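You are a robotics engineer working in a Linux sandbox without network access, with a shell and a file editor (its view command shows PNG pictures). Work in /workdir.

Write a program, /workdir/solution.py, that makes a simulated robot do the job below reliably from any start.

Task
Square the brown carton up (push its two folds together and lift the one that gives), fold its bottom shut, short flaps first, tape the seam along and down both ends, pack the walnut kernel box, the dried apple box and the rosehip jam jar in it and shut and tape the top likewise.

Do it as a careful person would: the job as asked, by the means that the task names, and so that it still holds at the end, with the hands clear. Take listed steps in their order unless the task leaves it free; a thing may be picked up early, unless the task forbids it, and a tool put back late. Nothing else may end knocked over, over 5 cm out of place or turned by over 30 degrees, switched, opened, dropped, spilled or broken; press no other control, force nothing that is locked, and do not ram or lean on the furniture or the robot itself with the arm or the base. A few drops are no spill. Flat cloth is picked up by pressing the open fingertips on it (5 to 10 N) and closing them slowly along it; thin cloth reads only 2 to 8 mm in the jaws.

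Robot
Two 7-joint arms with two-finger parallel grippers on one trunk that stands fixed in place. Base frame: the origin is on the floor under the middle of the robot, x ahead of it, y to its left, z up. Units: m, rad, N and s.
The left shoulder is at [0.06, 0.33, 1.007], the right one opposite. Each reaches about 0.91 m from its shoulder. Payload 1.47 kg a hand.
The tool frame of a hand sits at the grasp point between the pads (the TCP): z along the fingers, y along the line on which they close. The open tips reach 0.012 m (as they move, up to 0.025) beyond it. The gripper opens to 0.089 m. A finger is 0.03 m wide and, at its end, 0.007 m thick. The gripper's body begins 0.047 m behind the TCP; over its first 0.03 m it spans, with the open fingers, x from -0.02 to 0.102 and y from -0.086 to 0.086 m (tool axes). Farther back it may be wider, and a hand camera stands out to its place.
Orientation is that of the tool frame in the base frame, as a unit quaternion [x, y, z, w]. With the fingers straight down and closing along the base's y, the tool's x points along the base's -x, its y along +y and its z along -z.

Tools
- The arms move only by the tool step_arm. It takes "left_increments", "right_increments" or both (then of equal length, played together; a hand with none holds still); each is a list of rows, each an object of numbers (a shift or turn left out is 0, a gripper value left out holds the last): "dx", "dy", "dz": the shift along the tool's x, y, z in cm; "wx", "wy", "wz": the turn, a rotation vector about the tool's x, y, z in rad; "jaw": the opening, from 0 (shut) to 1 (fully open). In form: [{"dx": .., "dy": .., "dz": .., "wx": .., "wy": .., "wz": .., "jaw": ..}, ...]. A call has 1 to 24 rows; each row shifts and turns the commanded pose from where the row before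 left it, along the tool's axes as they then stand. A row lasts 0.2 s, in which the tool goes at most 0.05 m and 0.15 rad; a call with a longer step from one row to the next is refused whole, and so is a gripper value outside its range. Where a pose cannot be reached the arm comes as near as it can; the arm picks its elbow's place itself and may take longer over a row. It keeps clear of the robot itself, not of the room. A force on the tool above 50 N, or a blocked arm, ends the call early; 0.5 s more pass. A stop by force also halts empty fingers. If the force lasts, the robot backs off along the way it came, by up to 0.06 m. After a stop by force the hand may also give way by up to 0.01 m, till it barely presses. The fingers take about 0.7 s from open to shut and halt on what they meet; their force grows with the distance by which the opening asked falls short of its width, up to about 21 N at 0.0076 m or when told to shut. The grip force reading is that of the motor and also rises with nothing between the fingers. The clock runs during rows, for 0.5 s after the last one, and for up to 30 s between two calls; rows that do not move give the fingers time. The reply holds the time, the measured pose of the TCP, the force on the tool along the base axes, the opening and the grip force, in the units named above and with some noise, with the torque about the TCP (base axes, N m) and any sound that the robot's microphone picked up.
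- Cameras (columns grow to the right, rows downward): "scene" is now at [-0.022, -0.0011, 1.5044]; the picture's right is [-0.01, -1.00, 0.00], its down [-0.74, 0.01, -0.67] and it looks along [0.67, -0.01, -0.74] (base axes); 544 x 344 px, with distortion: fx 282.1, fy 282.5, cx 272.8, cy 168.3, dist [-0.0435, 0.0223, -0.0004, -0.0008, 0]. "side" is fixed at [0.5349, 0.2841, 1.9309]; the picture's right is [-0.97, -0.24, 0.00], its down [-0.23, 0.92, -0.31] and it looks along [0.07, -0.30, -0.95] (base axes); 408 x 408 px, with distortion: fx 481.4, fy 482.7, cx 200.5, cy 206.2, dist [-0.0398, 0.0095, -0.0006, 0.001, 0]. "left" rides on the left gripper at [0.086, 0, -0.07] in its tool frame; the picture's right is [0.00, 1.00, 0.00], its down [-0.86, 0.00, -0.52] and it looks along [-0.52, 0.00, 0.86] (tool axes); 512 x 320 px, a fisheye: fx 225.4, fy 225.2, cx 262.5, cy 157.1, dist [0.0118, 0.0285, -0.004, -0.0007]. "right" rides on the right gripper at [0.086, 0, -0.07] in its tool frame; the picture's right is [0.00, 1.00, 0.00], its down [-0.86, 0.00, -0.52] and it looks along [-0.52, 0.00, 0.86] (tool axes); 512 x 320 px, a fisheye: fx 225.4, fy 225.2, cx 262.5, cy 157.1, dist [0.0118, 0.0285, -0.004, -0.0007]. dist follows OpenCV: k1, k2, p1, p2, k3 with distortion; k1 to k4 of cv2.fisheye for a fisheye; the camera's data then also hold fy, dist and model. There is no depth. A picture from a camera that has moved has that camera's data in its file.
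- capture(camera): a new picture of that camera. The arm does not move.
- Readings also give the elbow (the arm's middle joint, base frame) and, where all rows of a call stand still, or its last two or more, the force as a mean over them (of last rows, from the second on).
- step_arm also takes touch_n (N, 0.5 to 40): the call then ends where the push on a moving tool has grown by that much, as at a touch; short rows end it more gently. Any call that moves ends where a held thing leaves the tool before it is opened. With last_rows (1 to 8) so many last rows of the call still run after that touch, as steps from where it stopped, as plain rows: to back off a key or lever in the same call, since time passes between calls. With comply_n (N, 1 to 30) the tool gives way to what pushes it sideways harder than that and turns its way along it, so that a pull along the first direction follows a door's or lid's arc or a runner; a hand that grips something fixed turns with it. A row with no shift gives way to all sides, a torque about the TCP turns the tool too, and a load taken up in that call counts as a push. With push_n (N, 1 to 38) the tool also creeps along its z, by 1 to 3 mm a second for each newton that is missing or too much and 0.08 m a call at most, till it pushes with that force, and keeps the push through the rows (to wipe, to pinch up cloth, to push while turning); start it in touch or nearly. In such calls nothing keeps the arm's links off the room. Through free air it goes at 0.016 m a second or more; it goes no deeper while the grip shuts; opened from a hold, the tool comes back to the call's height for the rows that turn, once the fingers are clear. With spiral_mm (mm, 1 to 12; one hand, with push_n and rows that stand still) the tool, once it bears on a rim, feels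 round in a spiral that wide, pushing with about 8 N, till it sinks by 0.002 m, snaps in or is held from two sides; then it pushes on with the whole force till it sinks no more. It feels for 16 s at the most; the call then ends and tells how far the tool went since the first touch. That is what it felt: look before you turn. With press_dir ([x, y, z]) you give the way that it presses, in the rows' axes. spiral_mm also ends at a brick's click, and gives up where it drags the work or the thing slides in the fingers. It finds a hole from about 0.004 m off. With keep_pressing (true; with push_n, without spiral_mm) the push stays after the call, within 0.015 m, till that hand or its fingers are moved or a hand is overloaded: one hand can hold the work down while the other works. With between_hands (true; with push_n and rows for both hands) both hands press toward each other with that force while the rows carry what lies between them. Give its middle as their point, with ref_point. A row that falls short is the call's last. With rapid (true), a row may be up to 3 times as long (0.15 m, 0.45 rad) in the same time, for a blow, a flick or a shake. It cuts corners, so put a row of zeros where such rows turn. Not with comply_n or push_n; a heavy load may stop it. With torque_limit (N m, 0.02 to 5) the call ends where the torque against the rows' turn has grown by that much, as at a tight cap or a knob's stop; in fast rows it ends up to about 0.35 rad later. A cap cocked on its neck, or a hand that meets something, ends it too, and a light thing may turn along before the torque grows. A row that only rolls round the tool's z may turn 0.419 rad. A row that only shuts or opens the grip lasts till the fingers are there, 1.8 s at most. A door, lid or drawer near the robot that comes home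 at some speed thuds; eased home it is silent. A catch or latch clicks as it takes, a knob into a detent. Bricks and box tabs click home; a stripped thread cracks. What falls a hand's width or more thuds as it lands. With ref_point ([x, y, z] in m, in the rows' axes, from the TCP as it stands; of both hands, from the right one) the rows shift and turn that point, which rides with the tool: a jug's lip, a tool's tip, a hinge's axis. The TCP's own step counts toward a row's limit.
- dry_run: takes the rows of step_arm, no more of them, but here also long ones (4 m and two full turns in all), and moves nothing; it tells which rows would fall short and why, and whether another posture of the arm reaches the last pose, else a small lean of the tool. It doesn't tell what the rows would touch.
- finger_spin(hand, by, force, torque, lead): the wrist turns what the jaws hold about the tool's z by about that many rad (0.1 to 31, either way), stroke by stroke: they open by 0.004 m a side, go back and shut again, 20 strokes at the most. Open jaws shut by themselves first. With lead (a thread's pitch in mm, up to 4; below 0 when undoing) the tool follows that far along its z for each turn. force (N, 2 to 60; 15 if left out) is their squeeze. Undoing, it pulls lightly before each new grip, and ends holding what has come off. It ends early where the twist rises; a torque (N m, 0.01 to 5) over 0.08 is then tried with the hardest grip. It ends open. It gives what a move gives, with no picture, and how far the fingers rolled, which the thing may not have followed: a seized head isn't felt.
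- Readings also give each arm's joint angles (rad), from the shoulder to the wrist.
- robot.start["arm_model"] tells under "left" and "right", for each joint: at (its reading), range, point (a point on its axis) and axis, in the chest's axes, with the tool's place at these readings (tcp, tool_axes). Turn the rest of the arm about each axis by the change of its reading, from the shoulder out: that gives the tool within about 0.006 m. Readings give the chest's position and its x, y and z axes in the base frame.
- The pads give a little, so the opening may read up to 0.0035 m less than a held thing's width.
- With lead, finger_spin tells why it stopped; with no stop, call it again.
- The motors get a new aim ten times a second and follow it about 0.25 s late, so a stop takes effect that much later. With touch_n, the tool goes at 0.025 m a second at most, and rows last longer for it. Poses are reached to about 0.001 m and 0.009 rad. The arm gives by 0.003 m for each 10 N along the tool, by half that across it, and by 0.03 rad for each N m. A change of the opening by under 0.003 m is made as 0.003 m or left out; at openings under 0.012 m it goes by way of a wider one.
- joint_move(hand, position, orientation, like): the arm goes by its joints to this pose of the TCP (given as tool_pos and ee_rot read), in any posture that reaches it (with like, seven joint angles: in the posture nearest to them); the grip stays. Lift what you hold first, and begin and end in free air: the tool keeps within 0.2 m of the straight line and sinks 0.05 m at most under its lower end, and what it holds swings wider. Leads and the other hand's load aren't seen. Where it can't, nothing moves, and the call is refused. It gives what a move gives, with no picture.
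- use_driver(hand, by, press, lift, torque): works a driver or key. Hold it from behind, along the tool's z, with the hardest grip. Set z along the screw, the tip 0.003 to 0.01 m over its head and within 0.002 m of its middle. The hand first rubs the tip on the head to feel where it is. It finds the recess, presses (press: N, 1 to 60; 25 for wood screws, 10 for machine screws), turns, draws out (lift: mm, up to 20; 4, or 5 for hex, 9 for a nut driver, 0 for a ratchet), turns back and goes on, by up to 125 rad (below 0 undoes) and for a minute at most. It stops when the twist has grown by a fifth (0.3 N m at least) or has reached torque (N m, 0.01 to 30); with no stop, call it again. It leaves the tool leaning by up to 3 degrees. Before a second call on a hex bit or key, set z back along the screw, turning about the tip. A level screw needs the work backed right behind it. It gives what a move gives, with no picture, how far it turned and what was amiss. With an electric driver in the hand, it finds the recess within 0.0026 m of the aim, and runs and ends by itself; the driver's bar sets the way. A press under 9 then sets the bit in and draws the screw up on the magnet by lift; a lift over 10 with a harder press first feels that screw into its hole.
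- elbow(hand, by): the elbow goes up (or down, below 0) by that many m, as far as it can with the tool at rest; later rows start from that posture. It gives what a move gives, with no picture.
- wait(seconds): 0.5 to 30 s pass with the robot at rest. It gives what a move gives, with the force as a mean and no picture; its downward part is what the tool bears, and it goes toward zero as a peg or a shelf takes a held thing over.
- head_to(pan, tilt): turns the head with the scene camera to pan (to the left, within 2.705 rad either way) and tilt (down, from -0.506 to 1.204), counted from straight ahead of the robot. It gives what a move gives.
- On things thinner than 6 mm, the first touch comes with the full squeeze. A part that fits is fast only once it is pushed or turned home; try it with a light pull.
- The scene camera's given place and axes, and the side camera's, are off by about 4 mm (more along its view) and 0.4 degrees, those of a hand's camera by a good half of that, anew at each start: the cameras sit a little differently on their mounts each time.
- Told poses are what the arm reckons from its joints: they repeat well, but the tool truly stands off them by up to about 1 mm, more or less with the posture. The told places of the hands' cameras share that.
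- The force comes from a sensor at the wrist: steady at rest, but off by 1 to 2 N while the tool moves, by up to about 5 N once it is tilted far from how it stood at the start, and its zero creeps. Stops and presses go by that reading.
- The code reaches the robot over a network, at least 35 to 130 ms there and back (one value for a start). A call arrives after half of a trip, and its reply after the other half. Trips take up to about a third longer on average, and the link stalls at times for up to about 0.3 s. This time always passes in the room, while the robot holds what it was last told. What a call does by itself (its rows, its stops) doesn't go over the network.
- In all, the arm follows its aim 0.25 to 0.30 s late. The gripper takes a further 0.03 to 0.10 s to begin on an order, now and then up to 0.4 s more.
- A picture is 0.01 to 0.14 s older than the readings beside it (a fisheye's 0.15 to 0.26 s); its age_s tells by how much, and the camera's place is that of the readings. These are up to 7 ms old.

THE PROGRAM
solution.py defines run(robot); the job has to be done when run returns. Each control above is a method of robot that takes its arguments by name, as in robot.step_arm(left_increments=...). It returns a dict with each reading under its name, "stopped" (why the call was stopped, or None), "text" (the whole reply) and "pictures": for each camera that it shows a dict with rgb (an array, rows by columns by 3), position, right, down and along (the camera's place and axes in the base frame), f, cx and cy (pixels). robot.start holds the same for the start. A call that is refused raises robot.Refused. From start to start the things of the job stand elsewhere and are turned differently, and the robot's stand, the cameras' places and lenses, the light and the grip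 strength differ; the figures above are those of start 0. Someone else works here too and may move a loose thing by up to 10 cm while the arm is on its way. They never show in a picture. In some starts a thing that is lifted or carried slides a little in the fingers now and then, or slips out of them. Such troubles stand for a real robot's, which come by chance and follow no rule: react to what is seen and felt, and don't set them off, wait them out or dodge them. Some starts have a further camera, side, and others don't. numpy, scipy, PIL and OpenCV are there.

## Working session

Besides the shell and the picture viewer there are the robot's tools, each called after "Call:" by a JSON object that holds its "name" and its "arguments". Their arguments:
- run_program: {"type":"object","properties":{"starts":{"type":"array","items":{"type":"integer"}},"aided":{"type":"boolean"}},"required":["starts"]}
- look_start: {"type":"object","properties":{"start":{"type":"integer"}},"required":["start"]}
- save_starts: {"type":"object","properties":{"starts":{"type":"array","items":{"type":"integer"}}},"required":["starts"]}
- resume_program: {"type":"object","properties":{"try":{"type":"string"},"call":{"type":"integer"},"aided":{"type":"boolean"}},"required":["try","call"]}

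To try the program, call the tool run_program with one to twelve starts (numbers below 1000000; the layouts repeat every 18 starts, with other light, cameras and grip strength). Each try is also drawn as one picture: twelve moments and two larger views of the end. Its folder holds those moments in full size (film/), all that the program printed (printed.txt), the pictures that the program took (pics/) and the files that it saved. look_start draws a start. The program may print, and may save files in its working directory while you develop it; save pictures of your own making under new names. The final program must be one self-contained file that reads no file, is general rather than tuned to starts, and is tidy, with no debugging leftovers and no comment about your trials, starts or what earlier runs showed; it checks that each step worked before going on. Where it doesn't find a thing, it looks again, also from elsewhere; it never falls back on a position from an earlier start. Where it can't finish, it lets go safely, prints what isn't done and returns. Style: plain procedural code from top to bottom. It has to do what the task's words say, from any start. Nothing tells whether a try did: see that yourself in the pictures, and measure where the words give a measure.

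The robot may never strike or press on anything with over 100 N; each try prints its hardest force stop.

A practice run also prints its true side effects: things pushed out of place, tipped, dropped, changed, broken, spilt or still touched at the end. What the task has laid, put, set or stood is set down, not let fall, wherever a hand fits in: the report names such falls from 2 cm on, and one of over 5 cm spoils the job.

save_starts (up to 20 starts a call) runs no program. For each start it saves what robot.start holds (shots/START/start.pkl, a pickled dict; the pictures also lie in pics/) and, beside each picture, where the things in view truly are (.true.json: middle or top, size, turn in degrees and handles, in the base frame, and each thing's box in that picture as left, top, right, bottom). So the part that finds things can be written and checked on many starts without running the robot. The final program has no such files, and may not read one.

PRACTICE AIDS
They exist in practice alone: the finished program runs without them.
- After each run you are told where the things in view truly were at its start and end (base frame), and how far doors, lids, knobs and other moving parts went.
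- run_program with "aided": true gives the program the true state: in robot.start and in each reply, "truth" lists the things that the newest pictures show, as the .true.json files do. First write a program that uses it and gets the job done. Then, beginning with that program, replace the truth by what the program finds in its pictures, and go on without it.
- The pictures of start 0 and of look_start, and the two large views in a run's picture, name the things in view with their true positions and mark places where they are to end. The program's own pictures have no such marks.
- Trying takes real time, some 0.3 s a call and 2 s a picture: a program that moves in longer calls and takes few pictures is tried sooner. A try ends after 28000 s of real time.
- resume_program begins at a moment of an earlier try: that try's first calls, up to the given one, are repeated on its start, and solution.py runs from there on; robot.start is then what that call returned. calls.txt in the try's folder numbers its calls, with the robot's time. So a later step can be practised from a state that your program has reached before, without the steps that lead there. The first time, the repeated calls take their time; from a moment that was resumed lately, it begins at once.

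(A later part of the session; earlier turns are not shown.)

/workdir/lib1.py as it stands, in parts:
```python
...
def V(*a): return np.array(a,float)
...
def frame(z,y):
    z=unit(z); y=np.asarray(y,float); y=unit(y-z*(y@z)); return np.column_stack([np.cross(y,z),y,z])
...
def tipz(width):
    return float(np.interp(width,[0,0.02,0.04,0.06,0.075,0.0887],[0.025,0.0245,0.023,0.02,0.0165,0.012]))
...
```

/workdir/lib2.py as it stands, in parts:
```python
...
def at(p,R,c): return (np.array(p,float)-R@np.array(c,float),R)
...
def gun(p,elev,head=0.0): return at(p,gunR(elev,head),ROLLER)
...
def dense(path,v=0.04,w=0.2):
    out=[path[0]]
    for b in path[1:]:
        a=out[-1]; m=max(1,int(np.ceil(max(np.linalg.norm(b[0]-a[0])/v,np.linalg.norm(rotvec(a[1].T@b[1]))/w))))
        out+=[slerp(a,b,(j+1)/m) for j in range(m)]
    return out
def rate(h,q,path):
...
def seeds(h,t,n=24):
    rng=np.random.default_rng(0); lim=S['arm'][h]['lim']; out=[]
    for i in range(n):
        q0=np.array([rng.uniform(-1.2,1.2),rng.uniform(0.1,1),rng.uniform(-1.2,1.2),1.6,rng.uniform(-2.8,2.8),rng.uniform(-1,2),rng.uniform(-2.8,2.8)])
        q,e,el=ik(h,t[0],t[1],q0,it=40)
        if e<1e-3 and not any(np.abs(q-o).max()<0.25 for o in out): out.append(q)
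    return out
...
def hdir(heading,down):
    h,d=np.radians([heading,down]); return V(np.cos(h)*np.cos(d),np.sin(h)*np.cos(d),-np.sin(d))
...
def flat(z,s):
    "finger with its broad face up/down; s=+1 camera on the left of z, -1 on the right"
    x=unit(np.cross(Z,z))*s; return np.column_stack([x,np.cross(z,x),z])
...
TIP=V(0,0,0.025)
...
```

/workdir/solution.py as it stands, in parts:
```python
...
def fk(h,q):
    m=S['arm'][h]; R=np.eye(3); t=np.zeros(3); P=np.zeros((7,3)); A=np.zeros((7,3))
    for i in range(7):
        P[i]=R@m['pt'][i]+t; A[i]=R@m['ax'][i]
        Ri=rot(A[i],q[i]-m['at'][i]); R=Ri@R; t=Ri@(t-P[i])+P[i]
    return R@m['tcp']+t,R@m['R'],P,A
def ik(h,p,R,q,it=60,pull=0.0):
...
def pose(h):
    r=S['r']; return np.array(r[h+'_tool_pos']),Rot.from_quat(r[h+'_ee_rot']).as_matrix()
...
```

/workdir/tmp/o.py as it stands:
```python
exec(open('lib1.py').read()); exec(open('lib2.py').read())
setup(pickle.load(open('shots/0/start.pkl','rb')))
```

View /workdir/tmp/a.png

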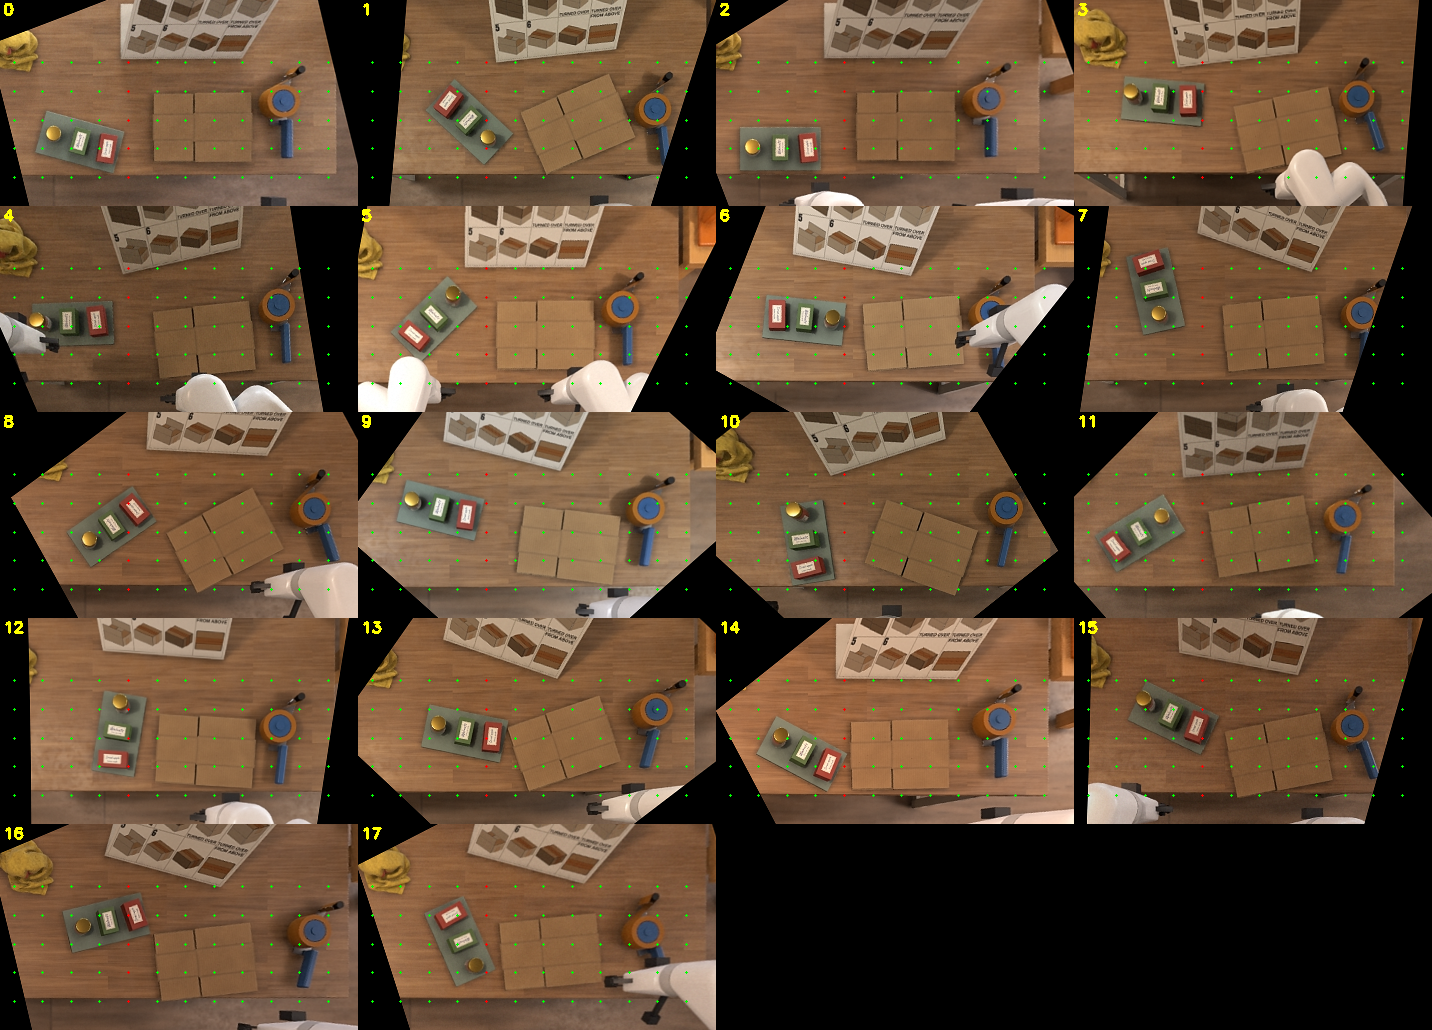

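```bash
cd /workdir; for r in 010 014 025; do echo "## $r"; sed -n '/^def run/,$p' runs/${r}_start0/solution.py; done; cut -c1-170 runs/010_start0/printed.txt | tail -22; python3 - <<'E'
exec(open('tmp/o.py').read())
p,R,P,A=fk('right',np.zeros(7)); print(p,P,A,sep='\n')
E
```

```text
## 010
def run(robot):
    begin(robot)
    a=np.radians(12); RL=frame([0,-np.sin(a),-np.cos(a)],[0,-1,0]); c=V(0,0.006,0.025)
    jaw('left',0)
    JM('left',at([0.666,-0.076,0.80],RL,c))
    a=np.radians(-5); RR=frame([0,np.sin(a),-np.cos(a)],[0,1,0])
    go(at([0.666,-0.076,0.752],RL,c),at([0.666,-0.428,0.80],RR,c),jr=0)
    go(at([0.666,-0.076,0.735],RL,c),v=0.003,touch_n=2)
    go(right=at([0.666,-0.428,0.746],RR,c),v=0.02)
    go(right=at([0.666,-0.39,0.746],RR,c),v=0.005,touch_n=4); cst()
    p0=CMD['right'][0]; l0=CMD['left'][0]; t0=np.radians(2)
    for t,pre in [(3,0.012),(5,0.024),(8,0.032),(14,0.030),(22,0.018),(32,0.010),(42,0.007),(52,0.005)]:
        t=np.radians(t); d=0.14*V(0,np.cos(t0)-np.cos(t),np.sin(t)-np.sin(t0))
        go((l0-Y*pre/2,None),(p0+d+Y*pre/2,None),v=0.008,rest=1); cst(tag='%.0f'%np.degrees(t))
    # tilt left away
    a=np.radians(30); RL2=frame([0,-np.sin(a),-np.cos(a)],[0,-1,0]); tip=CMD['left'][0]+RL@c
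    go(at(tip+Z*0.004,RL2,c))
    for t,pre in [(62,0.004),(72,0.004),(78,0.004)]:
        t=np.radians(t); d=0.14*V(0,np.cos(t0)-np.cos(t),np.sin(t)-np.sin(t0))
        go(None,(p0+d+Y*pre/2,None),v=0.008,rest=1); cst(tag='%.0f'%np.degrees(t))
    go(None,[(p0+0.14*V(0,np.cos(t0)-np.cos(t),np.sin(t)-np.sin(t0)),None) for t in np.radians([65,50,35,25])],v=0.015); cst()
    go(off('left',[0,0.03,0.06]))
    cap('scene')
## 014
def run(robot):
    begin(robot); t=ang()
    go(off('left',[0,0,0.08]),off('right',[0,-0.1,0.0]),quiet=True)
    a=np.radians(62); hd=V(np.cos(-0.15),np.sin(-0.15),0)
    z=hd*np.sin(a)-Z*np.cos(a); RL=frame(z,np.cross(z,Z))
    c=V(-0.015,0,0.025)
    go(off('left',[-0.15,0,0.05]),quiet=True)
    JM('left',at([0.50,-0.17,0.80],RL,c))
    go([at([0.53,-0.175,0.752],RL,c),at([0.578,-0.18,0.752],RL,c)],v=0.02,jl=0.15)
    go(at([0.575,-0.18,0.73],RL,c),v=0.003,touch_n=3)
    go(off('left',[-0.004,0,-0.008]),v=0.003,rest=3); t=ang()
    B=V(0.666,tr('brown carton')['centre'][1]-0.1,0.744)
    RR=CMD['right'][1]; c=V(0,0.006,0.025)
    def P(t,r=0.14,o=0.0): t=np.radians(t); return B+r*V(0,-np.cos(t),np.sin(t))+o*V(0,-np.sin(t),-np.cos(t))
    go(None,at(P(30)-Y*0.02,RR,c),quiet=True)
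    go(None,[at(P(t)-Z*0.004,RR,c) for t in (30,40,50,60,70,80,88)],v=0.015,rest=3,quiet=True); ang()
    a=np.radians(25); R2=frame([0,np.sin(a),-np.cos(a)],[0,1,0])
    go(None,at(P(88,0.12,0.003),R2,c),v=0.01,rest=3,quiet=True); t=ang()
    if t<70: return
    last=88
    for t in (90,110,90,70,50,90,130,110,90,70,110,150,130,110,90,70):
        go(None,[at(P(x,0.12,0.003),R2,c) for x in np.linspace(last,t,5)[1:]],v=0.015,rest=4,quiet=True); ang(t); last=t
## 025
def run(robot):
    begin(robot); t=ang()
    go(off('left',[-0.08,0,0.03]),off('right',[0,-0.08,0.05]),v=0.02,quiet=True)
    go(off('left',[0,0.35,0.2]),off('right',[-0.1,-0.1,0.15]),quiet=True); ang()
    f=part('back bottom flap')
    c=np.array(f['centre'])+V(-0.027,-0.02,0)
    R=frame(hdir(40,0),[0,0,1]); R1=rot(Y,np.pi/2)@R; z=R[:,2]; e=V(0.67,-0.23,1.0)
    path=[(c-0.06*z+V(0,-0.18,0.15),R),(c-0.06*z,R),(c,R),(c+V(0,0,0.06),rot(Y,0.2)@R),(e,R1),(e-0.06*Z,R1)]
    stage('right',path)
    go(None,path[1],jr=0.4,quiet=True); go(None,path[2],v=0.02); go(None,path[2],jr=0,rest=6); ang()
    go(None,path[3:5],v=0.02,w=0.1); show(['right'],q=True); ang()
    go(None,path[5],v=0.004,touch_n=1.5); ang()
    go(None,CMD['right'],jr=0.4,rest=4,quiet=True); go(None,off('right',[0,-0.03,0.08])); go(None,off('right',[-0.1,-0.25,0.0])); allt(); dump(('wall','flap'))
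 t18 l [0.672, -0.066, 0.766] d[5, 14, 1] F[-2.4, 18.4, 5.0] r [0.666, -0.416, 0.786] d[0, -16, -1] F[0.1, -17.8, 0.9]
  C 8 root [0.679, -0.176, 0.742] yaw -91.0 tilt 0 | lw=8 bw=172 lb=0 lt=0 bb=0 fb=0 bt=0 ft=0
 t20 l [0.672, -0.066, 0.766] d[5, 13, 1] F[-1.1, 17.6, 4.3] r [0.666, -0.414, 0.8] d[0, -15, -1] F[-0.1, -17.4, 2.4]
  C 14 root [0.679, -0.176, 0.742] yaw -91.0 tilt 0 | lw=14 lb=0 bw=166 lt=0 bb=0 fb=0 bt=0 ft=0
 t21 l [0.67, -0.065, 0.766] d[3, 9, 1] F[1.9, 9.7, 2.3] r [0.666, -0.407, 0.819] d[0, -9, 0] F[0.2, -10.0, 2.1]
  C 22 root [0.678, -0.176, 0.742] yaw -91.0 tilt 0 | lw=22 lb=0 bw=158 lt=0 bb=0 fb=0 bt=0 ft=0
 t23 l [0.669, -0.063, 0.765] d[2, 6, 0] F[-0.4, 6.8, 1.0] r [0.666, -0.396, 0.841] d[1, -5, -1] F[0.3, -6.5, 1.7]
  C 32 root [0.677, -0.175, 0.742] yaw -90.0 tilt 0 | lw=32 lb=0 bw=148 lt=0 bb=0 fb=0 bt=0 ft=0
 t24 l [0.669, -0.062, 0.765] d[2, 6, 0] F[-0.1, 6.7, 1.7] r [0.666, -0.382, 0.861] d[0, -4, 0] F[-0.1, -5.5, 1.7]
  C 42 root [0.677, -0.175, 0.742] yaw -91.0 tilt 0 | lw=42 lb=0 bw=138 lt=0 bb=0 fb=0 bt=0 ft=0
 t26 l [0.669, -0.062, 0.766] d[2, 6, 1] F[-0.2, 6.5, 2.4] r [0.666, -0.364, 0.878] d[0, -3, 0] F[-0.1, -4.5, 1.8]
  C 52 root [0.677, -0.176, 0.742] yaw -91.0 tilt 0 | lw=52 lb=0 bw=128 lt=0 bb=0 fb=0 bt=0 ft=0
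 t27 l [0.666, -0.058, 0.763] d[-1, 3, -1] F[0.9, 4.6, -1.7]
 t29 r [0.666, -0.343, 0.892] d[1, -2, 1] F[-0.7, -3.7, 3.3]
  C 62 root [0.676, -0.177, 0.743] yaw -90.0 tilt 1 | lw=64 lb=0 bw=116 lt=0 bb=0 fb=0 bt=0 ft=0
 t31 r [0.666, -0.32, 0.902] d[0, -1, 1] F[0.8, -3.5, 3.6]
  C 72 root [0.675, -0.178, 0.742] yaw -90.0 tilt 0 | lw=74 lb=0 bw=106 lt=0 bb=0 bt=0 fb=0 ft=0
 t32 r [0.666, -0.306, 0.906] d[0, -1, 2] F[0.1, -3.1, 3.7]
  C 78 root [0.676, -0.179, 0.742] yaw -90.0 tilt 0 | lw=80 lb=0 lt=0 bw=100 rb=-0 bb=0 bt=0 fb=0 ft=0
 t35 r [0.666, -0.406, 0.826] d[0, -1, 0] F[-0.1, -2.7, 1.4]
  C  root [0.676, -0.175, 0.742] yaw -90.0 tilt 0 | lw=25 lb=0 bw=155 lt=0 bb=0 fb=0 bt=0 ft=0
 t36 l [0.666, -0.03, 0.825] d[-1, 1, 0] F[0.1, 0.3, -0.2]
[-0.0409 -0.33    1.8894]
[[ 0.06   -0.33    1.007 ]
 [ 0.06   -0.33    1.007 ]
 [ 0.06   -0.33    1.3   ]
 [ 0.1125 -0.33    1.3   ]
 [ 0.035  -0.3299  1.6426]
 [ 0.035  -0.3299  1.6426]
 [-0.0409 -0.33    1.7396]]
[[ 0.      0.      1.    ]
 [-0.0001  1.      0.    ]
 [ 0.0001  0.      1.    ]
 [-0.      1.     -0.    ]
 [ 0.0001  0.      1.    ]
 [-0.      1.     -0.    ]
 [ 0.0002  0.0001  1.    ]]
```

```bash
cd /workdir
cat > tmp/col.py <<'E'
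exec(open('tmp/o.py').read())
def hand_sph(w,gun_=False):
    t=tipz(w); s=[]
    for g in (1,-1):
        for x in (0.008,-0.008):
            for z in (t-0.006,t-0.022,t-0.038): s.append((x,g*(w/2+0.004),z,0.007))
        s+=[(0,g*(0.024+0.42*w),-0.035,0.015),(0,g*(0.037+0.4*w),-0.06,0.014),(0,g*0.022,-0.075,0.03),(0,g*0.018,-0.115,0.035)]
    s+=[(0,0,z,0.043) for z in (-0.15,-0.19,-0.24,-0.29)]+[(-0.04,0,-0.098,0.02),(0.092,0,-0.078,0.02),(0.06,0,-0.1,0.012)]
    if gun_: s+=[(x,0,0,0.018) for x in (0,0.03,0.06,0.085)]+[(-0.092+0.028*np.cos(a),0.026+0.028*np.sin(a),0.003,0.032) for a in np.arange(6)*1.047]+[(x,-0.025,z,0.014) for x in (-0.15,-0.175) for z in (-0.014,0.02)]
    return np.array(s)
def arm_sph(h,q,w=0.0,gun_=False):
    p,R,P,A=fk(h,q); s=hand_sph(w,gun_); o=[np.c_[p+s[:,:3]@R.T,s[:,3]]]
    knee=P[5]+A[4]*((P[3]-P[5])@A[4])*0.65
    for a,b,r in ((P[6],P[5],0.05),(P[5],knee,0.048),(knee,P[3],0.055),(P[3],P[2]*0.7+P[1]*0.3,0.06),(P[2]*0.7+P[1]*0.3,P[1],0.062)):
        o.append([[*(a+(b-a)*k),r] for k in np.linspace(0,1,5)])
    return np.vstack(o)
def gap(a,b): return (np.linalg.norm(a[:,None,:3]-b[None,:,:3],axis=2)-a[:,None,3]-b[None,:,3]).min()
def best(h,path,n=24):
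    d=dense(path); res=sorted(((*rate(h,q,d),q) for q in seeds(h,d[0],n)),key=lambda r:-r[0])
    return res
def f(r): return '%.2f %s %s'%(r[0],r[1],np.round(r[3],1).tolist()) 
E
cat > tmp/p1.py <<'E'
exec(open('tmp/col.py').read())
for hd in (25,35,45,55):
    c=V(0.615,-0.21,0.907); h=np.radians(hd); ex=V(np.cos(h),np.sin(h),0); ey=np.cross(Z,ex)
    G=lambda l,z,e:gun(c+l*ey+z*Z,e,h)
    p=[G(-0.14,-0.06,120),G(-0.113,0.015,120),G(-0.05,0.015,90),G(0.1,0.015,55),G(0.113,0,35),G(0.113,-0.06,35),G(0.113,-0.06,65)]
    rr=best('right',p); print(hd,'gun',f(rr[0]) if rr else None)
    for lh,dn in ((-70,45),(-85,45),(-85,30)):
        RL=flat(hdir(lh,dn),1); rl=best('left',[at(c+0.052*ex+0.02*ey,RL,TIP)],12)
        if not rl: print('  ',lh,dn,'none'); continue
        a=arm_sph('left',rl[0][3]); g=[gap(a,arm_sph('right',q,0.022,True)) for q in rr[0][2]]
        print('  ',lh,dn,f(rl[0]),'gap %.3f at %d/%d'%(min(g),np.argmin(g),len(g)))
E
python3 tmp/p1.py
```

```text
25 gun 0.25 lim [-0.2, 0.9, -0.5, 1.6, -0.8, -1.4, 1.3]
   -70 45 0.73 elbow [0.1, 0.8, 0.7, 1.5, -0.0, 0.3, 0.8] gap -0.052 at 17/23
   -85 45 0.64 sing [0.2, 0.9, 0.6, 1.3, 0.3, 0.6, 0.4] gap -0.023 at 17/23
   -85 30 0.67 sing [0.0, 0.9, 0.7, 1.4, 0.7, 0.5, -0.1] gap -0.016 at 17/23
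35 gun 0.17 lim [-0.3, 1.2, -0.3, 1.0, -1.0, -1.3, 1.5]
   -70 45 0.75 elbow [0.1, 0.8, 0.7, 1.5, -0.0, 0.3, 0.8] gap -0.019 at 22/23
   -85 45 0.67 sing [0.2, 0.8, 0.6, 1.3, 0.3, 0.6, 0.3] gap 0.006 at 22/23
   -85 30 0.68 sing [0.0, 0.9, 0.7, 1.5, 0.7, 0.5, -0.1] gap 0.014 at 11/23
45 gun 0.28 lim [-1.1, 1.4, 1.5, 1.5, 0.4, 0.4, -1.3]
   -70 45 0.77 elbow [0.0, 0.8, 0.8, 1.6, -0.0, 0.3, 0.8] gap -0.002 at 22/23
   -85 45 0.69 sing [0.1, 0.8, 0.6, 1.4, 0.4, 0.6, 0.3] gap 0.014 at 11/23
   -85 30 0.68 sing [-0.0, 0.9, 0.8, 1.5, 0.8, 0.5, -0.1] gap 0.015 at 11/23
55 gun 0.19 lim [-0.9, 1.6, 1.6, 1.2, -0.0, 0.7, -1.0]
   -70 45 0.79 elbow [0.0, 0.8, 0.8, 1.6, 0.0, 0.3, 0.8] gap 0.013 at 11/23
   -85 45 0.71 sing [0.1, 0.8, 0.6, 1.5, 0.4, 0.6, 0.3] gap 0.014 at 11/23
   -85 30 0.69 in [0.3, 0.7, 0.3, 1.5, 1.2, 0.7, -0.3] gap 0.016 at 11/23
```

```bash
cd /workdir; python3 - <<'E'
exec(open('tmp/o.py').read())
import json,glob
for s in range(18):
    st=pickle.load(open('shots/%d/start.pkl'%s,'rb')); o=[]
    for h in ('left','right'):
        R=Rot.from_quat(st[h+'_ee_rot']).as_matrix(); o.append('%s z%s q%s'%(np.round(st[h+'_tool_pos'],2).tolist(),np.round(R[:,2],1).tolist() if R[2,2]>-0.99 else '',np.round(st[h+'_joint angles'],1).tolist()))
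    z=[t['centre'][2] for f in glob.glob('shots/%d/pics/*.true.json'%s) for t in json.load(open(f))['things'] if 'walnut' in t['name']]
    print(s,*o,z[:1],st['head pan, tilt'],st['chest position'][2])
print(list(st.keys()))
E
```

```text
0 [0.46, 0.65, 1.0] z q[-0.4, 0.1, -0.3, 1.8, 0.0, 1.2, 2.4] [0.42, -0.2, 1.09] z q[1.6, -0.7, -0.9, 2.0, -0.5, 1.6, -2.3] [0.769] [-0.014, 0.831] 1.0071
1 [0.4, 0.54, 1.08] z q[-0.5, -0.3, -0.0, 2.0, -0.0, 1.4, 2.6] [0.37, -0.28, 1.09] z q[1.0, -0.7, -0.6, 2.2, -0.4, 1.6, -2.6] [0.769] [0.026, 0.649] 1.0072
2 [0.43, 0.18, 1.01] z q[0.7, -0.3, -0.3, 2.2, -0.1, 1.2, -2.7] [0.42, -0.2, 1.06] z q[1.4, -0.6, -0.8, 2.1, -0.4, 1.5, -2.4] [0.769] [0.143, 0.855] 1.007
3 [0.48, 0.63, 1.04] z q[-0.4, 0.1, -0.3, 1.7, 0.0, 1.3, 2.5] [0.38, -0.27, 1.09] z q[1.3, -0.8, -0.7, 2.2, -0.5, 1.6, -2.4] [0.769] [-0.061, 0.82] 1.007
4 [0.58, 0.2, 0.98] z q[-0.2, 0.2, 0.5, 1.7, -0.1, 1.2, -2.8] [0.44, -0.22, 1.03] z q[1.6, -0.7, -1.0, 2.1, -0.6, 1.4, -2.4] [0.769] [-0.065, 0.819] 1.0072
5 [0.42, 0.19, 1.08] z q[0.7, -0.3, -0.3, 2.0, -0.1, 1.4, -2.7] [0.42, -0.19, 1.04] z q[1.4, -0.5, -0.8, 2.1, -0.4, 1.4, -2.4] [0.769] [-0.009, 0.812] 1.0068
6 [0.46, 0.65, 1.03] z q[-0.4, 0.1, -0.2, 1.7, 0.0, 1.3, 2.4] [0.57, -0.32, 1.01] z q[2.0, -0.7, -1.5, 1.7, -0.7, 1.5, -2.6] [0.769] [0.058, 0.808] 1.0072
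7 [0.46, 0.65, 1.01] z q[-0.4, 0.1, -0.3, 1.7, 0.0, 1.3, 2.4] [0.42, -0.2, 1.05] z q[1.1, -0.4, -0.6, 2.1, -0.3, 1.4, -2.5] [0.769] [-0.016, 0.764] 1.007
8 [0.41, 0.53, 1.08] z q[-1.3, -0.3, 0.7, 2.0, 0.2, 1.4, 2.4] [0.49, -0.36, 0.99] z q[1.4, -0.6, -1.2, 2.1, -0.6, 1.3, -2.8] [0.769] [-0.443, 0.606] 1.0069
9 [0.38, 0.57, 1.08] z q[-0.7, -0.3, 0.1, 2.0, 0.0, 1.4, 2.5] [0.45, -0.27, 1.06] z q[1.5, -0.7, -1.0, 2.0, -0.6, 1.5, -2.5] [0.769] [-0.213, 0.628] 1.0071
10 [0.44, 0.14, 1.0] z q[0.8, -0.2, -0.3, 2.1, -0.1, 1.2, -2.6] [0.39, -0.24, 1.06] z q[1.1, -0.6, -0.6, 2.2, -0.4, 1.5, -2.5] [0.769] [-0.173, 0.843] 1.007
11 [0.35, 0.6, 1.05] z q[-0.9, -0.3, 0.1, 2.1, 0.0, 1.3, 2.4] [0.42, -0.18, 1.03] z q[1.4, -0.5, -0.9, 2.1, -0.4, 1.4, -2.4] [0.769] [0.194, 0.894] 1.0069
12 [0.37, 0.11, 1.08] z q[0.9, -0.3, -0.2, 2.1, -0.1, 1.4, -2.5] [0.45, -0.28, 1.04] z q[1.5, -0.7, -1.0, 2.1, -0.6, 1.5, -2.5] [0.769] [-0.216, 0.852] 1.007
13 [0.48, 0.63, 0.99] z q[-0.3, 0.2, -0.4, 1.8, 0.1, 1.2, 2.5] [0.44, -0.26, 1.04] z q[1.5, -0.7, -1.0, 2.1, -0.6, 1.5, -2.4] [0.769] [-0.166, 0.817] 1.0071
14 [0.45, 0.67, 0.99] z q[-0.6, 0.1, -0.2, 1.8, 0.0, 1.2, 2.4] [0.36, -0.15, 1.08] z q[1.1, -0.5, -0.4, 2.1, -0.2, 1.5, -2.4] [0.769] [-0.028, 0.857] 1.007
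15 [0.44, 0.13, 1.0] z q[0.8, -0.1, -0.3, 2.1, -0.0, 1.2, -2.6] [0.39, -0.25, 1.05] z q[1.1, -0.6, -0.6, 2.2, -0.4, 1.5, -2.5] [0.769] [-0.098, 0.824] 1.007
16 [0.39, 0.56, 1.07] z q[-0.7, -0.3, 0.1, 2.0, 0.0, 1.4, 2.5] [0.44, -0.24, 1.04] z q[1.6, -0.8, -1.0, 2.1, -0.6, 1.5, -2.3] [0.769] [-0.101, 0.806] 1.0071
17 [0.47, 0.65, 1.01] z q[-0.6, 0.1, -0.1, 1.7, 0.0, 1.3, 2.5] [0.56, -0.3, 1.0] z q[1.9, -0.7, -1.5, 1.8, -0.7, 1.4, -2.6] [0.769] [-0.14, 0.852] 1.0069
['stopped', 'text', 'time_s', 'left_tool_pos', 'left_ee_rot', 'left_wrist_force', 'left_wrist_torque', 'left_width', 'left_grip_force', 'left_joint angles', 'left_elbow', 'right_tool_pos', 'right_ee_rot', 'right_wrist_force', 'right_wrist_torque', 'right_width', 'right_grip_force', 'right_joint angles', 'right_elbow', 'chest position', 'chest axes', 'head pan, tilt', 'pictures', 'arm_model']
```

```bash
mkdir -p /workdir/src; cd /workdir; cat > src/a_core.py <<'E'
"""Makes up a flat carton, tapes its bottom, packs three goods in it and tapes its top.

A pose is a pair (position, rotation matrix) in the base frame. The carton's axes are
ex (across the seam, away from the robot) and ey (along the seam, to the left).
"""
import cv2
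import numpy as np
from scipy.spatial.transform import Rotation

X, Y, Z = np.eye(3)
HANDS = ('left', 'right')
TIP = np.array([0, 0, 0.025])           # end of the shut fingers, in the tool's axes
FULL_JAW = 0.0887

link = {}       # the robot and what it told last
aim = {}        # the commanded pose of each hand
arms = {}       # the joints of each arm


class GiveUp(Exception):
    """A step of the job cannot be done."""


# ---------------------------------------------------------------- geometry

def vec(*values):
    return np.array(values, float)


def unit(v):
    return np.asarray(v, float) / np.linalg.norm(v)


def sin(degrees):
    return np.sin(np.radians(degrees))


def cos(degrees):
    return np.cos(np.radians(degrees))


def turn(axis, degrees):
    return cv2.Rodrigues(np.asarray(axis, float) * np.radians(degrees))[0]


def turn_vector(rotation):
    return Rotation.from_matrix(rotation).as_rotvec()


def heading_of(v):
    return float(np.degrees(np.arctan2(v[1], v[0])))


def wrap(degrees, period=360):
    return (degrees + period / 2) % period - period / 2


def pointing(heading, down=0):
    return vec(cos(heading) * cos(down), sin(heading) * cos(down), -sin(down))


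def axes(heading):
    return pointing(heading), pointing(heading + 90)


def tool(fingers, camera):
    """The orientation with the fingers along one direction and the camera toward another."""
    z = unit(fingers)
    y = unit(np.cross(z, camera))
    return np.column_stack([np.cross(y, z), y, z])


def placed(point, rotation, spot=TIP):
    """The pose that brings a spot of the tool to a point."""
    return point - rotation @ spot, rotation


def tip_on(point, normal, rotation):
    """The pose in which the shut fingertips touch a face at a point."""
    half = 0.015 * abs(normal @ rotation[:, 0]) + 0.006 * abs(normal @ rotation[:, 1])
    return placed(point + half * normal, rotation)


def shifted(pose, by):
    return pose[0] + by, pose[1]


def backed(pose, by):
    return pose[0] - by * pose[1][:, 2], pose[1]


def tip_reach(width):
    """How far the fingertips reach beyond the grasp point at an opening."""
    return float(np.interp(width, [0, 0.02, 0.04, 0.06, 0.075, FULL_JAW],
                           [0.025, 0.0245, 0.023, 0.02, 0.0165, 0.012]))


def between(a, b, part):
    swing = Rotation.from_rotvec(turn_vector(a[1].T @ b[1]) * part).as_matrix()
    return a[0] + (b[0] - a[0]) * part, a[1] @ swing


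def steps_needed(a, b, step, swing):
    return max(1, int(np.ceil(max(np.linalg.norm(b[0] - a[0]) / step,
                                  np.linalg.norm(turn_vector(a[1].T @ b[1])) / swing))))


# ---------------------------------------------------------------- the arms

def read_arms(start):
    chest = np.array(start['chest position'])
    for hand, model in start['arm_model'].items():
        arms[hand] = dict(at=np.array(model['at']), limits=np.array(model['range']),
                          points=np.array(model['point']) + chest,
                          axes=np.array([unit(a) for a in model['axis']]),
                          tcp=np.array(model['tcp']) + chest,
                          rotation=Rotation.from_matrix(np.array(model['tool_axes']).T).as_matrix())


def forward(hand, joints):
    """The tool's pose and the joints' points and axes at these joint angles."""
    arm = arms[hand]
    rotation, shift = np.eye(3), np.zeros(3)
    points, directions = np.zeros((7, 3)), np.zeros((7, 3))
    for i in range(7):
        points[i], directions[i] = rotation @ arm['points'][i] + shift, rotation @ arm['axes'][i]
        swing = cv2.Rodrigues(directions[i] * (joints[i] - arm['at'][i]))[0]
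        rotation, shift = swing @ rotation, swing @ (shift - points[i]) + points[i]
    return (rotation @ arm['tcp'] + shift, rotation @ arm['rotation']), points, directions


def solve(hand, target, joints, rounds=15):
    """The joint angles nearest to the given ones that reach a pose, and by how much they miss."""
    low, high = arms[hand]['limits'].T
    for _ in range(rounds + 1):
        (position, rotation), points, directions = forward(hand, joints)
        error = np.r_[target[0] - position, 0.3 * turn_vector(target[1] @ rotation.T)]
        miss = np.linalg.norm(error)
        if miss < 1e-4:
            break
        jacobian = np.vstack([np.cross(directions, position - points).T, 0.3 * directions.T])
        change = jacobian.T @ np.linalg.solve(jacobian @ jacobian.T + (1e-5 + 0.02 * miss) * np.eye(6), error)
        joints = np.clip(joints + change * min(1, 0.4 / np.abs(change).max()), low + 0.02, high - 0.02)
    return joints, miss


def can_follow(hand, path):
    """Whether the arm gets along these poses from where it is, short of its limits."""
    low, high = arms[hand]['limits'].T
    joints, last = np.array(reading(hand, 'joint angles')), aim[hand]
    for target in path:
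        count = steps_needed(last, target, 0.05, 0.25)
        for i in range(count):
            joints, miss = solve(hand, between(last, target, (i + 1) / count), joints)
            if miss > 1e-3 or joints[3] < 0.6 or min((joints - low).min(), (high - joints).min()) < 0.1:
                return False
        last = target
    return True


# ---------------------------------------------------------------- moving

def call(name, **arguments):
    link['reply'] = getattr(link['robot'], name)(**arguments)
    return link['reply']


def reading(hand, name):
    return link['reply'][hand + '_' + name]


def pose_of(hand):
    return np.array(reading(hand, 'tool_pos')), Rotation.from_quat(reading(hand, 'ee_rot')).as_matrix()


def force_on(hand):
    return np.array(reading(hand, 'wrist_force'))


def tip_of(hand):
    position, rotation = pose_of(hand)
    return position + rotation @ TIP


def move(left=None, right=None, step=0.04, swing=0.13, rest=0, left_jaw=None, right_jaw=None, touch=None):
    """Takes each hand through its poses, in step with the other. True if a touch ended it."""
    paths = {hand: path if isinstance(path, list) else [path]
             for hand, path in zip(HANDS, (left, right)) if path is not None}
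    jaws = dict(left=left_jaw, right=right_jaw)
    poses, last = {hand: [] for hand in paths}, dict(aim)
    for i in range(max(len(path) for path in paths.values())):
        targets = {hand: path[min(i, len(path) - 1)] for hand, path in paths.items()}
        count = max(steps_needed(last[hand], targets[hand], step, swing) for hand in paths)
        for hand in paths:
            poses[hand] += [between(last[hand], targets[hand], (j + 1) / count) for j in range(count)]
        last = targets
    for hand in paths:
        poses[hand] += [last[hand]] * rest
    for first in range(0, len(poses[hand]), 24):
        arguments = {} if touch is None else {'touch_n': touch}
        for hand in paths:
            rows = arguments[hand + '_increments'] = []
            for target in poses[hand][first:first + 24]:
                position, rotation = aim[hand]
                values = np.r_[100 * rotation.T @ (target[0] - position), turn_vector(rotation.T @ target[1])]
                rows.append(dict(zip(('dx', 'dy', 'dz', 'wx', 'wy', 'wz'), np.round(values, 6).tolist())))
                if jaws[hand] is not None:
                    rows[-1]['jaw'] = min(1.0, float(jaws[hand]) / FULL_JAW)
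                aim[hand] = target
        reply = call('step_arm', **arguments)
        if reply['stopped']:
            aim.update({hand: pose_of(hand) for hand in HANDS})
            if touch is not None and 'as was asked' in reply['stopped']:
                return True
            raise GiveUp('the arms were stopped: ' + reply['stopped'])
        for hand in paths:
            if hand + ' hand out of reach' in reply['text']:
                wanted, aim[hand] = aim[hand], pose_of(hand)
                if np.linalg.norm(wanted[0] - aim[hand][0]) > 0.015:
                    raise GiveUp('the %s hand cannot reach its place' % hand)
    return False


def go(hand, path, jaw=None, **options):
    return move(**{hand: path, hand + '_jaw': jaw}, **options)


def shift(hand, by, **options):
    return go(hand, shifted(aim[hand], by), **options)


def grip(hand, opening):
    """Sets the jaws, waits for them and tells their opening."""
    go(hand, aim[hand], jaw=opening, rest=5)
    return reading(hand, 'width')


def feel(hand, by, force=2.0):
    """Moves slowly until the hand touches something. True if it did."""
    return shift(hand, by, step=0.003, touch=force)


def steady_force(hand):
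    go(hand, aim[hand], rest=3)
    return force_on(hand)


def press(hand, direction, force, zero, depth=0.03):
    """Leans along a direction until the hand pushes with this force. True if it does."""
    gone = 0
    for _ in range(8):
        missing = force + (force_on(hand) - zero) @ direction
        if abs(missing) < 1.5:
            return True
        more = float(np.clip(0.0007 * missing, -0.008, min(0.008, depth - gone)))
        gone += more
        shift(hand, more * direction, step=0.004, rest=3)
    return False


def raise_elbow(hand):
    call('elbow', hand=hand, by=0.3)
    aim[hand] = pose_of(hand)


def home_pose(hand):
    return vec(0.36, 0.6 if hand == 'left' else -0.6, 1.1), tool(-Z, X)


def unwind(hand):
    """Puts the arm, which is at its home place, into the posture that all steps begin from."""
    side = 1 if hand == 'left' else -1
    position, rotation = home_pose(hand)
    joints, _ = solve(hand, home_pose(hand), vec(0.7 * side, 0, 0, 1.7, 0, 1.5, 0.7 * side), 60)
    call('joint_move', hand=hand, position=position.tolist(), like=joints.tolist(),
         orientation=Rotation.from_matrix(rotation).as_quat().tolist())
    aim[hand] = pose_of(hand)
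E
python3 - <<'E'
exec(open('/workdir/tmp/o.py').read())
for h,s in (('left',1),('right',-1)):
  for q0 in ([0.7*s,0,0,1.7,0,1.5,0.7*s],[-0.7*s,0,0,1.7,0,1.5,-0.7*s]):
    print(h,ik(h,V(0.36,0.6*s,1.1),frame(-Z,-Y),q0))
E
grep -h "stopped in" runs/*/printed.txt | head -2; sed -n '/^def run/,$p' runs/027_start0/solution.py
```

```text
left (array([ 0.4431, -0.473 , -0.9054,  1.9022, -0.3667,  1.5471, -0.3962]), np.float64(7.950837406940689e-07), array([-0.0168,  0.4121,  1.2826]))
left (array([-0.7148, -0.248 , -0.0151,  1.919 , -0.0038,  1.4706, -0.7291]), np.float64(6.840118133977418e-05), array([0.0436, 0.3168, 1.3039]))
right (array([-0.7149, -0.2479, -0.0152,  1.9187, -0.0038,  1.4706, -0.7292]), np.float64(6.835209910990014e-05), array([ 0.0436, -0.3168,  1.3039]))
right (array([ 0.4433, -0.4731, -0.9057,  1.902 , -0.3668,  1.5471, -0.3962]), np.float64(7.99891094065045e-07), array([-0.0169, -0.4122,  1.2826]))
mv ERR [-0.0002 -0.0009  0.0249] right t 5.2 p [ 0.5598 -0.4609  0.7649] F [0.0, -0.1, 0.7] T [0.02, 0.01, 0.0] w 0.0 q [1.84, -1.0, -1.94, 1.97, -1.12, 1.06, -2.7] el [0.18, -0.56, 1.15] stopped in row 9 (right hand): the force on the tool changed by as much as was asked; the commanded pose now lies on the row's line, as far along as the tool got stopped in row 9 (right hand): the force on the tool changed by as much as was asked; the commanded pose now lies on the row's line, as far along as the tool got
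mv ERR [-0.0006  0.0001  0.0057] left t 8.3 p [ 0.6654 -0.0625  0.7646] F [-0.3, -0.2, 0.2] T [-0.02, -0.05, 0.0] w 0.0 q [0.4, 1.14, 0.3, 0.91, -0.16, 1.04, 0.59] el [0.32, 0.2, 1.08] stopped in row 6 (left hand): the force on the tool changed by as much as was asked; the commanded pose now li
def run(robot):
    begin(robot); allt()
    H={h:np.array(part(h+' bottom flap')['pivot']) for h in ('left','right')}
    def T(h,al,r=0.055,o=0.004):
        n=-Y if h=='left' else Y; a=np.radians(al); le=np.radians(np.interp(al,[0,90],[35,22]))
        z=unit(n*np.sin(le)-Z*np.cos(le)+X*0.3); R=frame(z,-Y)
        return at(H[h]+r*(n*np.sin(a)+Z*np.cos(a))+o*(-n*np.cos(a)+Z*np.sin(a)),R,V(0,0,0.025))
    P={}
    for h,s in (('left',1),('right',-1)):
        t=T(h,-20); P[h]=[(t[0]+V(-0.05,0.18*s,0.12),t[1]),t]
        stage(h,P[h]+[T(h,a) for a in (30,90,140)])
    go(P['left'][1],P['right'][1],jl=0,jr=0); last=-20
    for al in (10,30,-10,60,0,90,70,50,10,90,120,90,10,140,90,10):
        xs=np.linspace(last,al,6)[1:]
        go([T('left',x) for x in xs],[T('right',x) for x in xs],v=0.02,rest=4,quiet=True); ang(al); last=al
```

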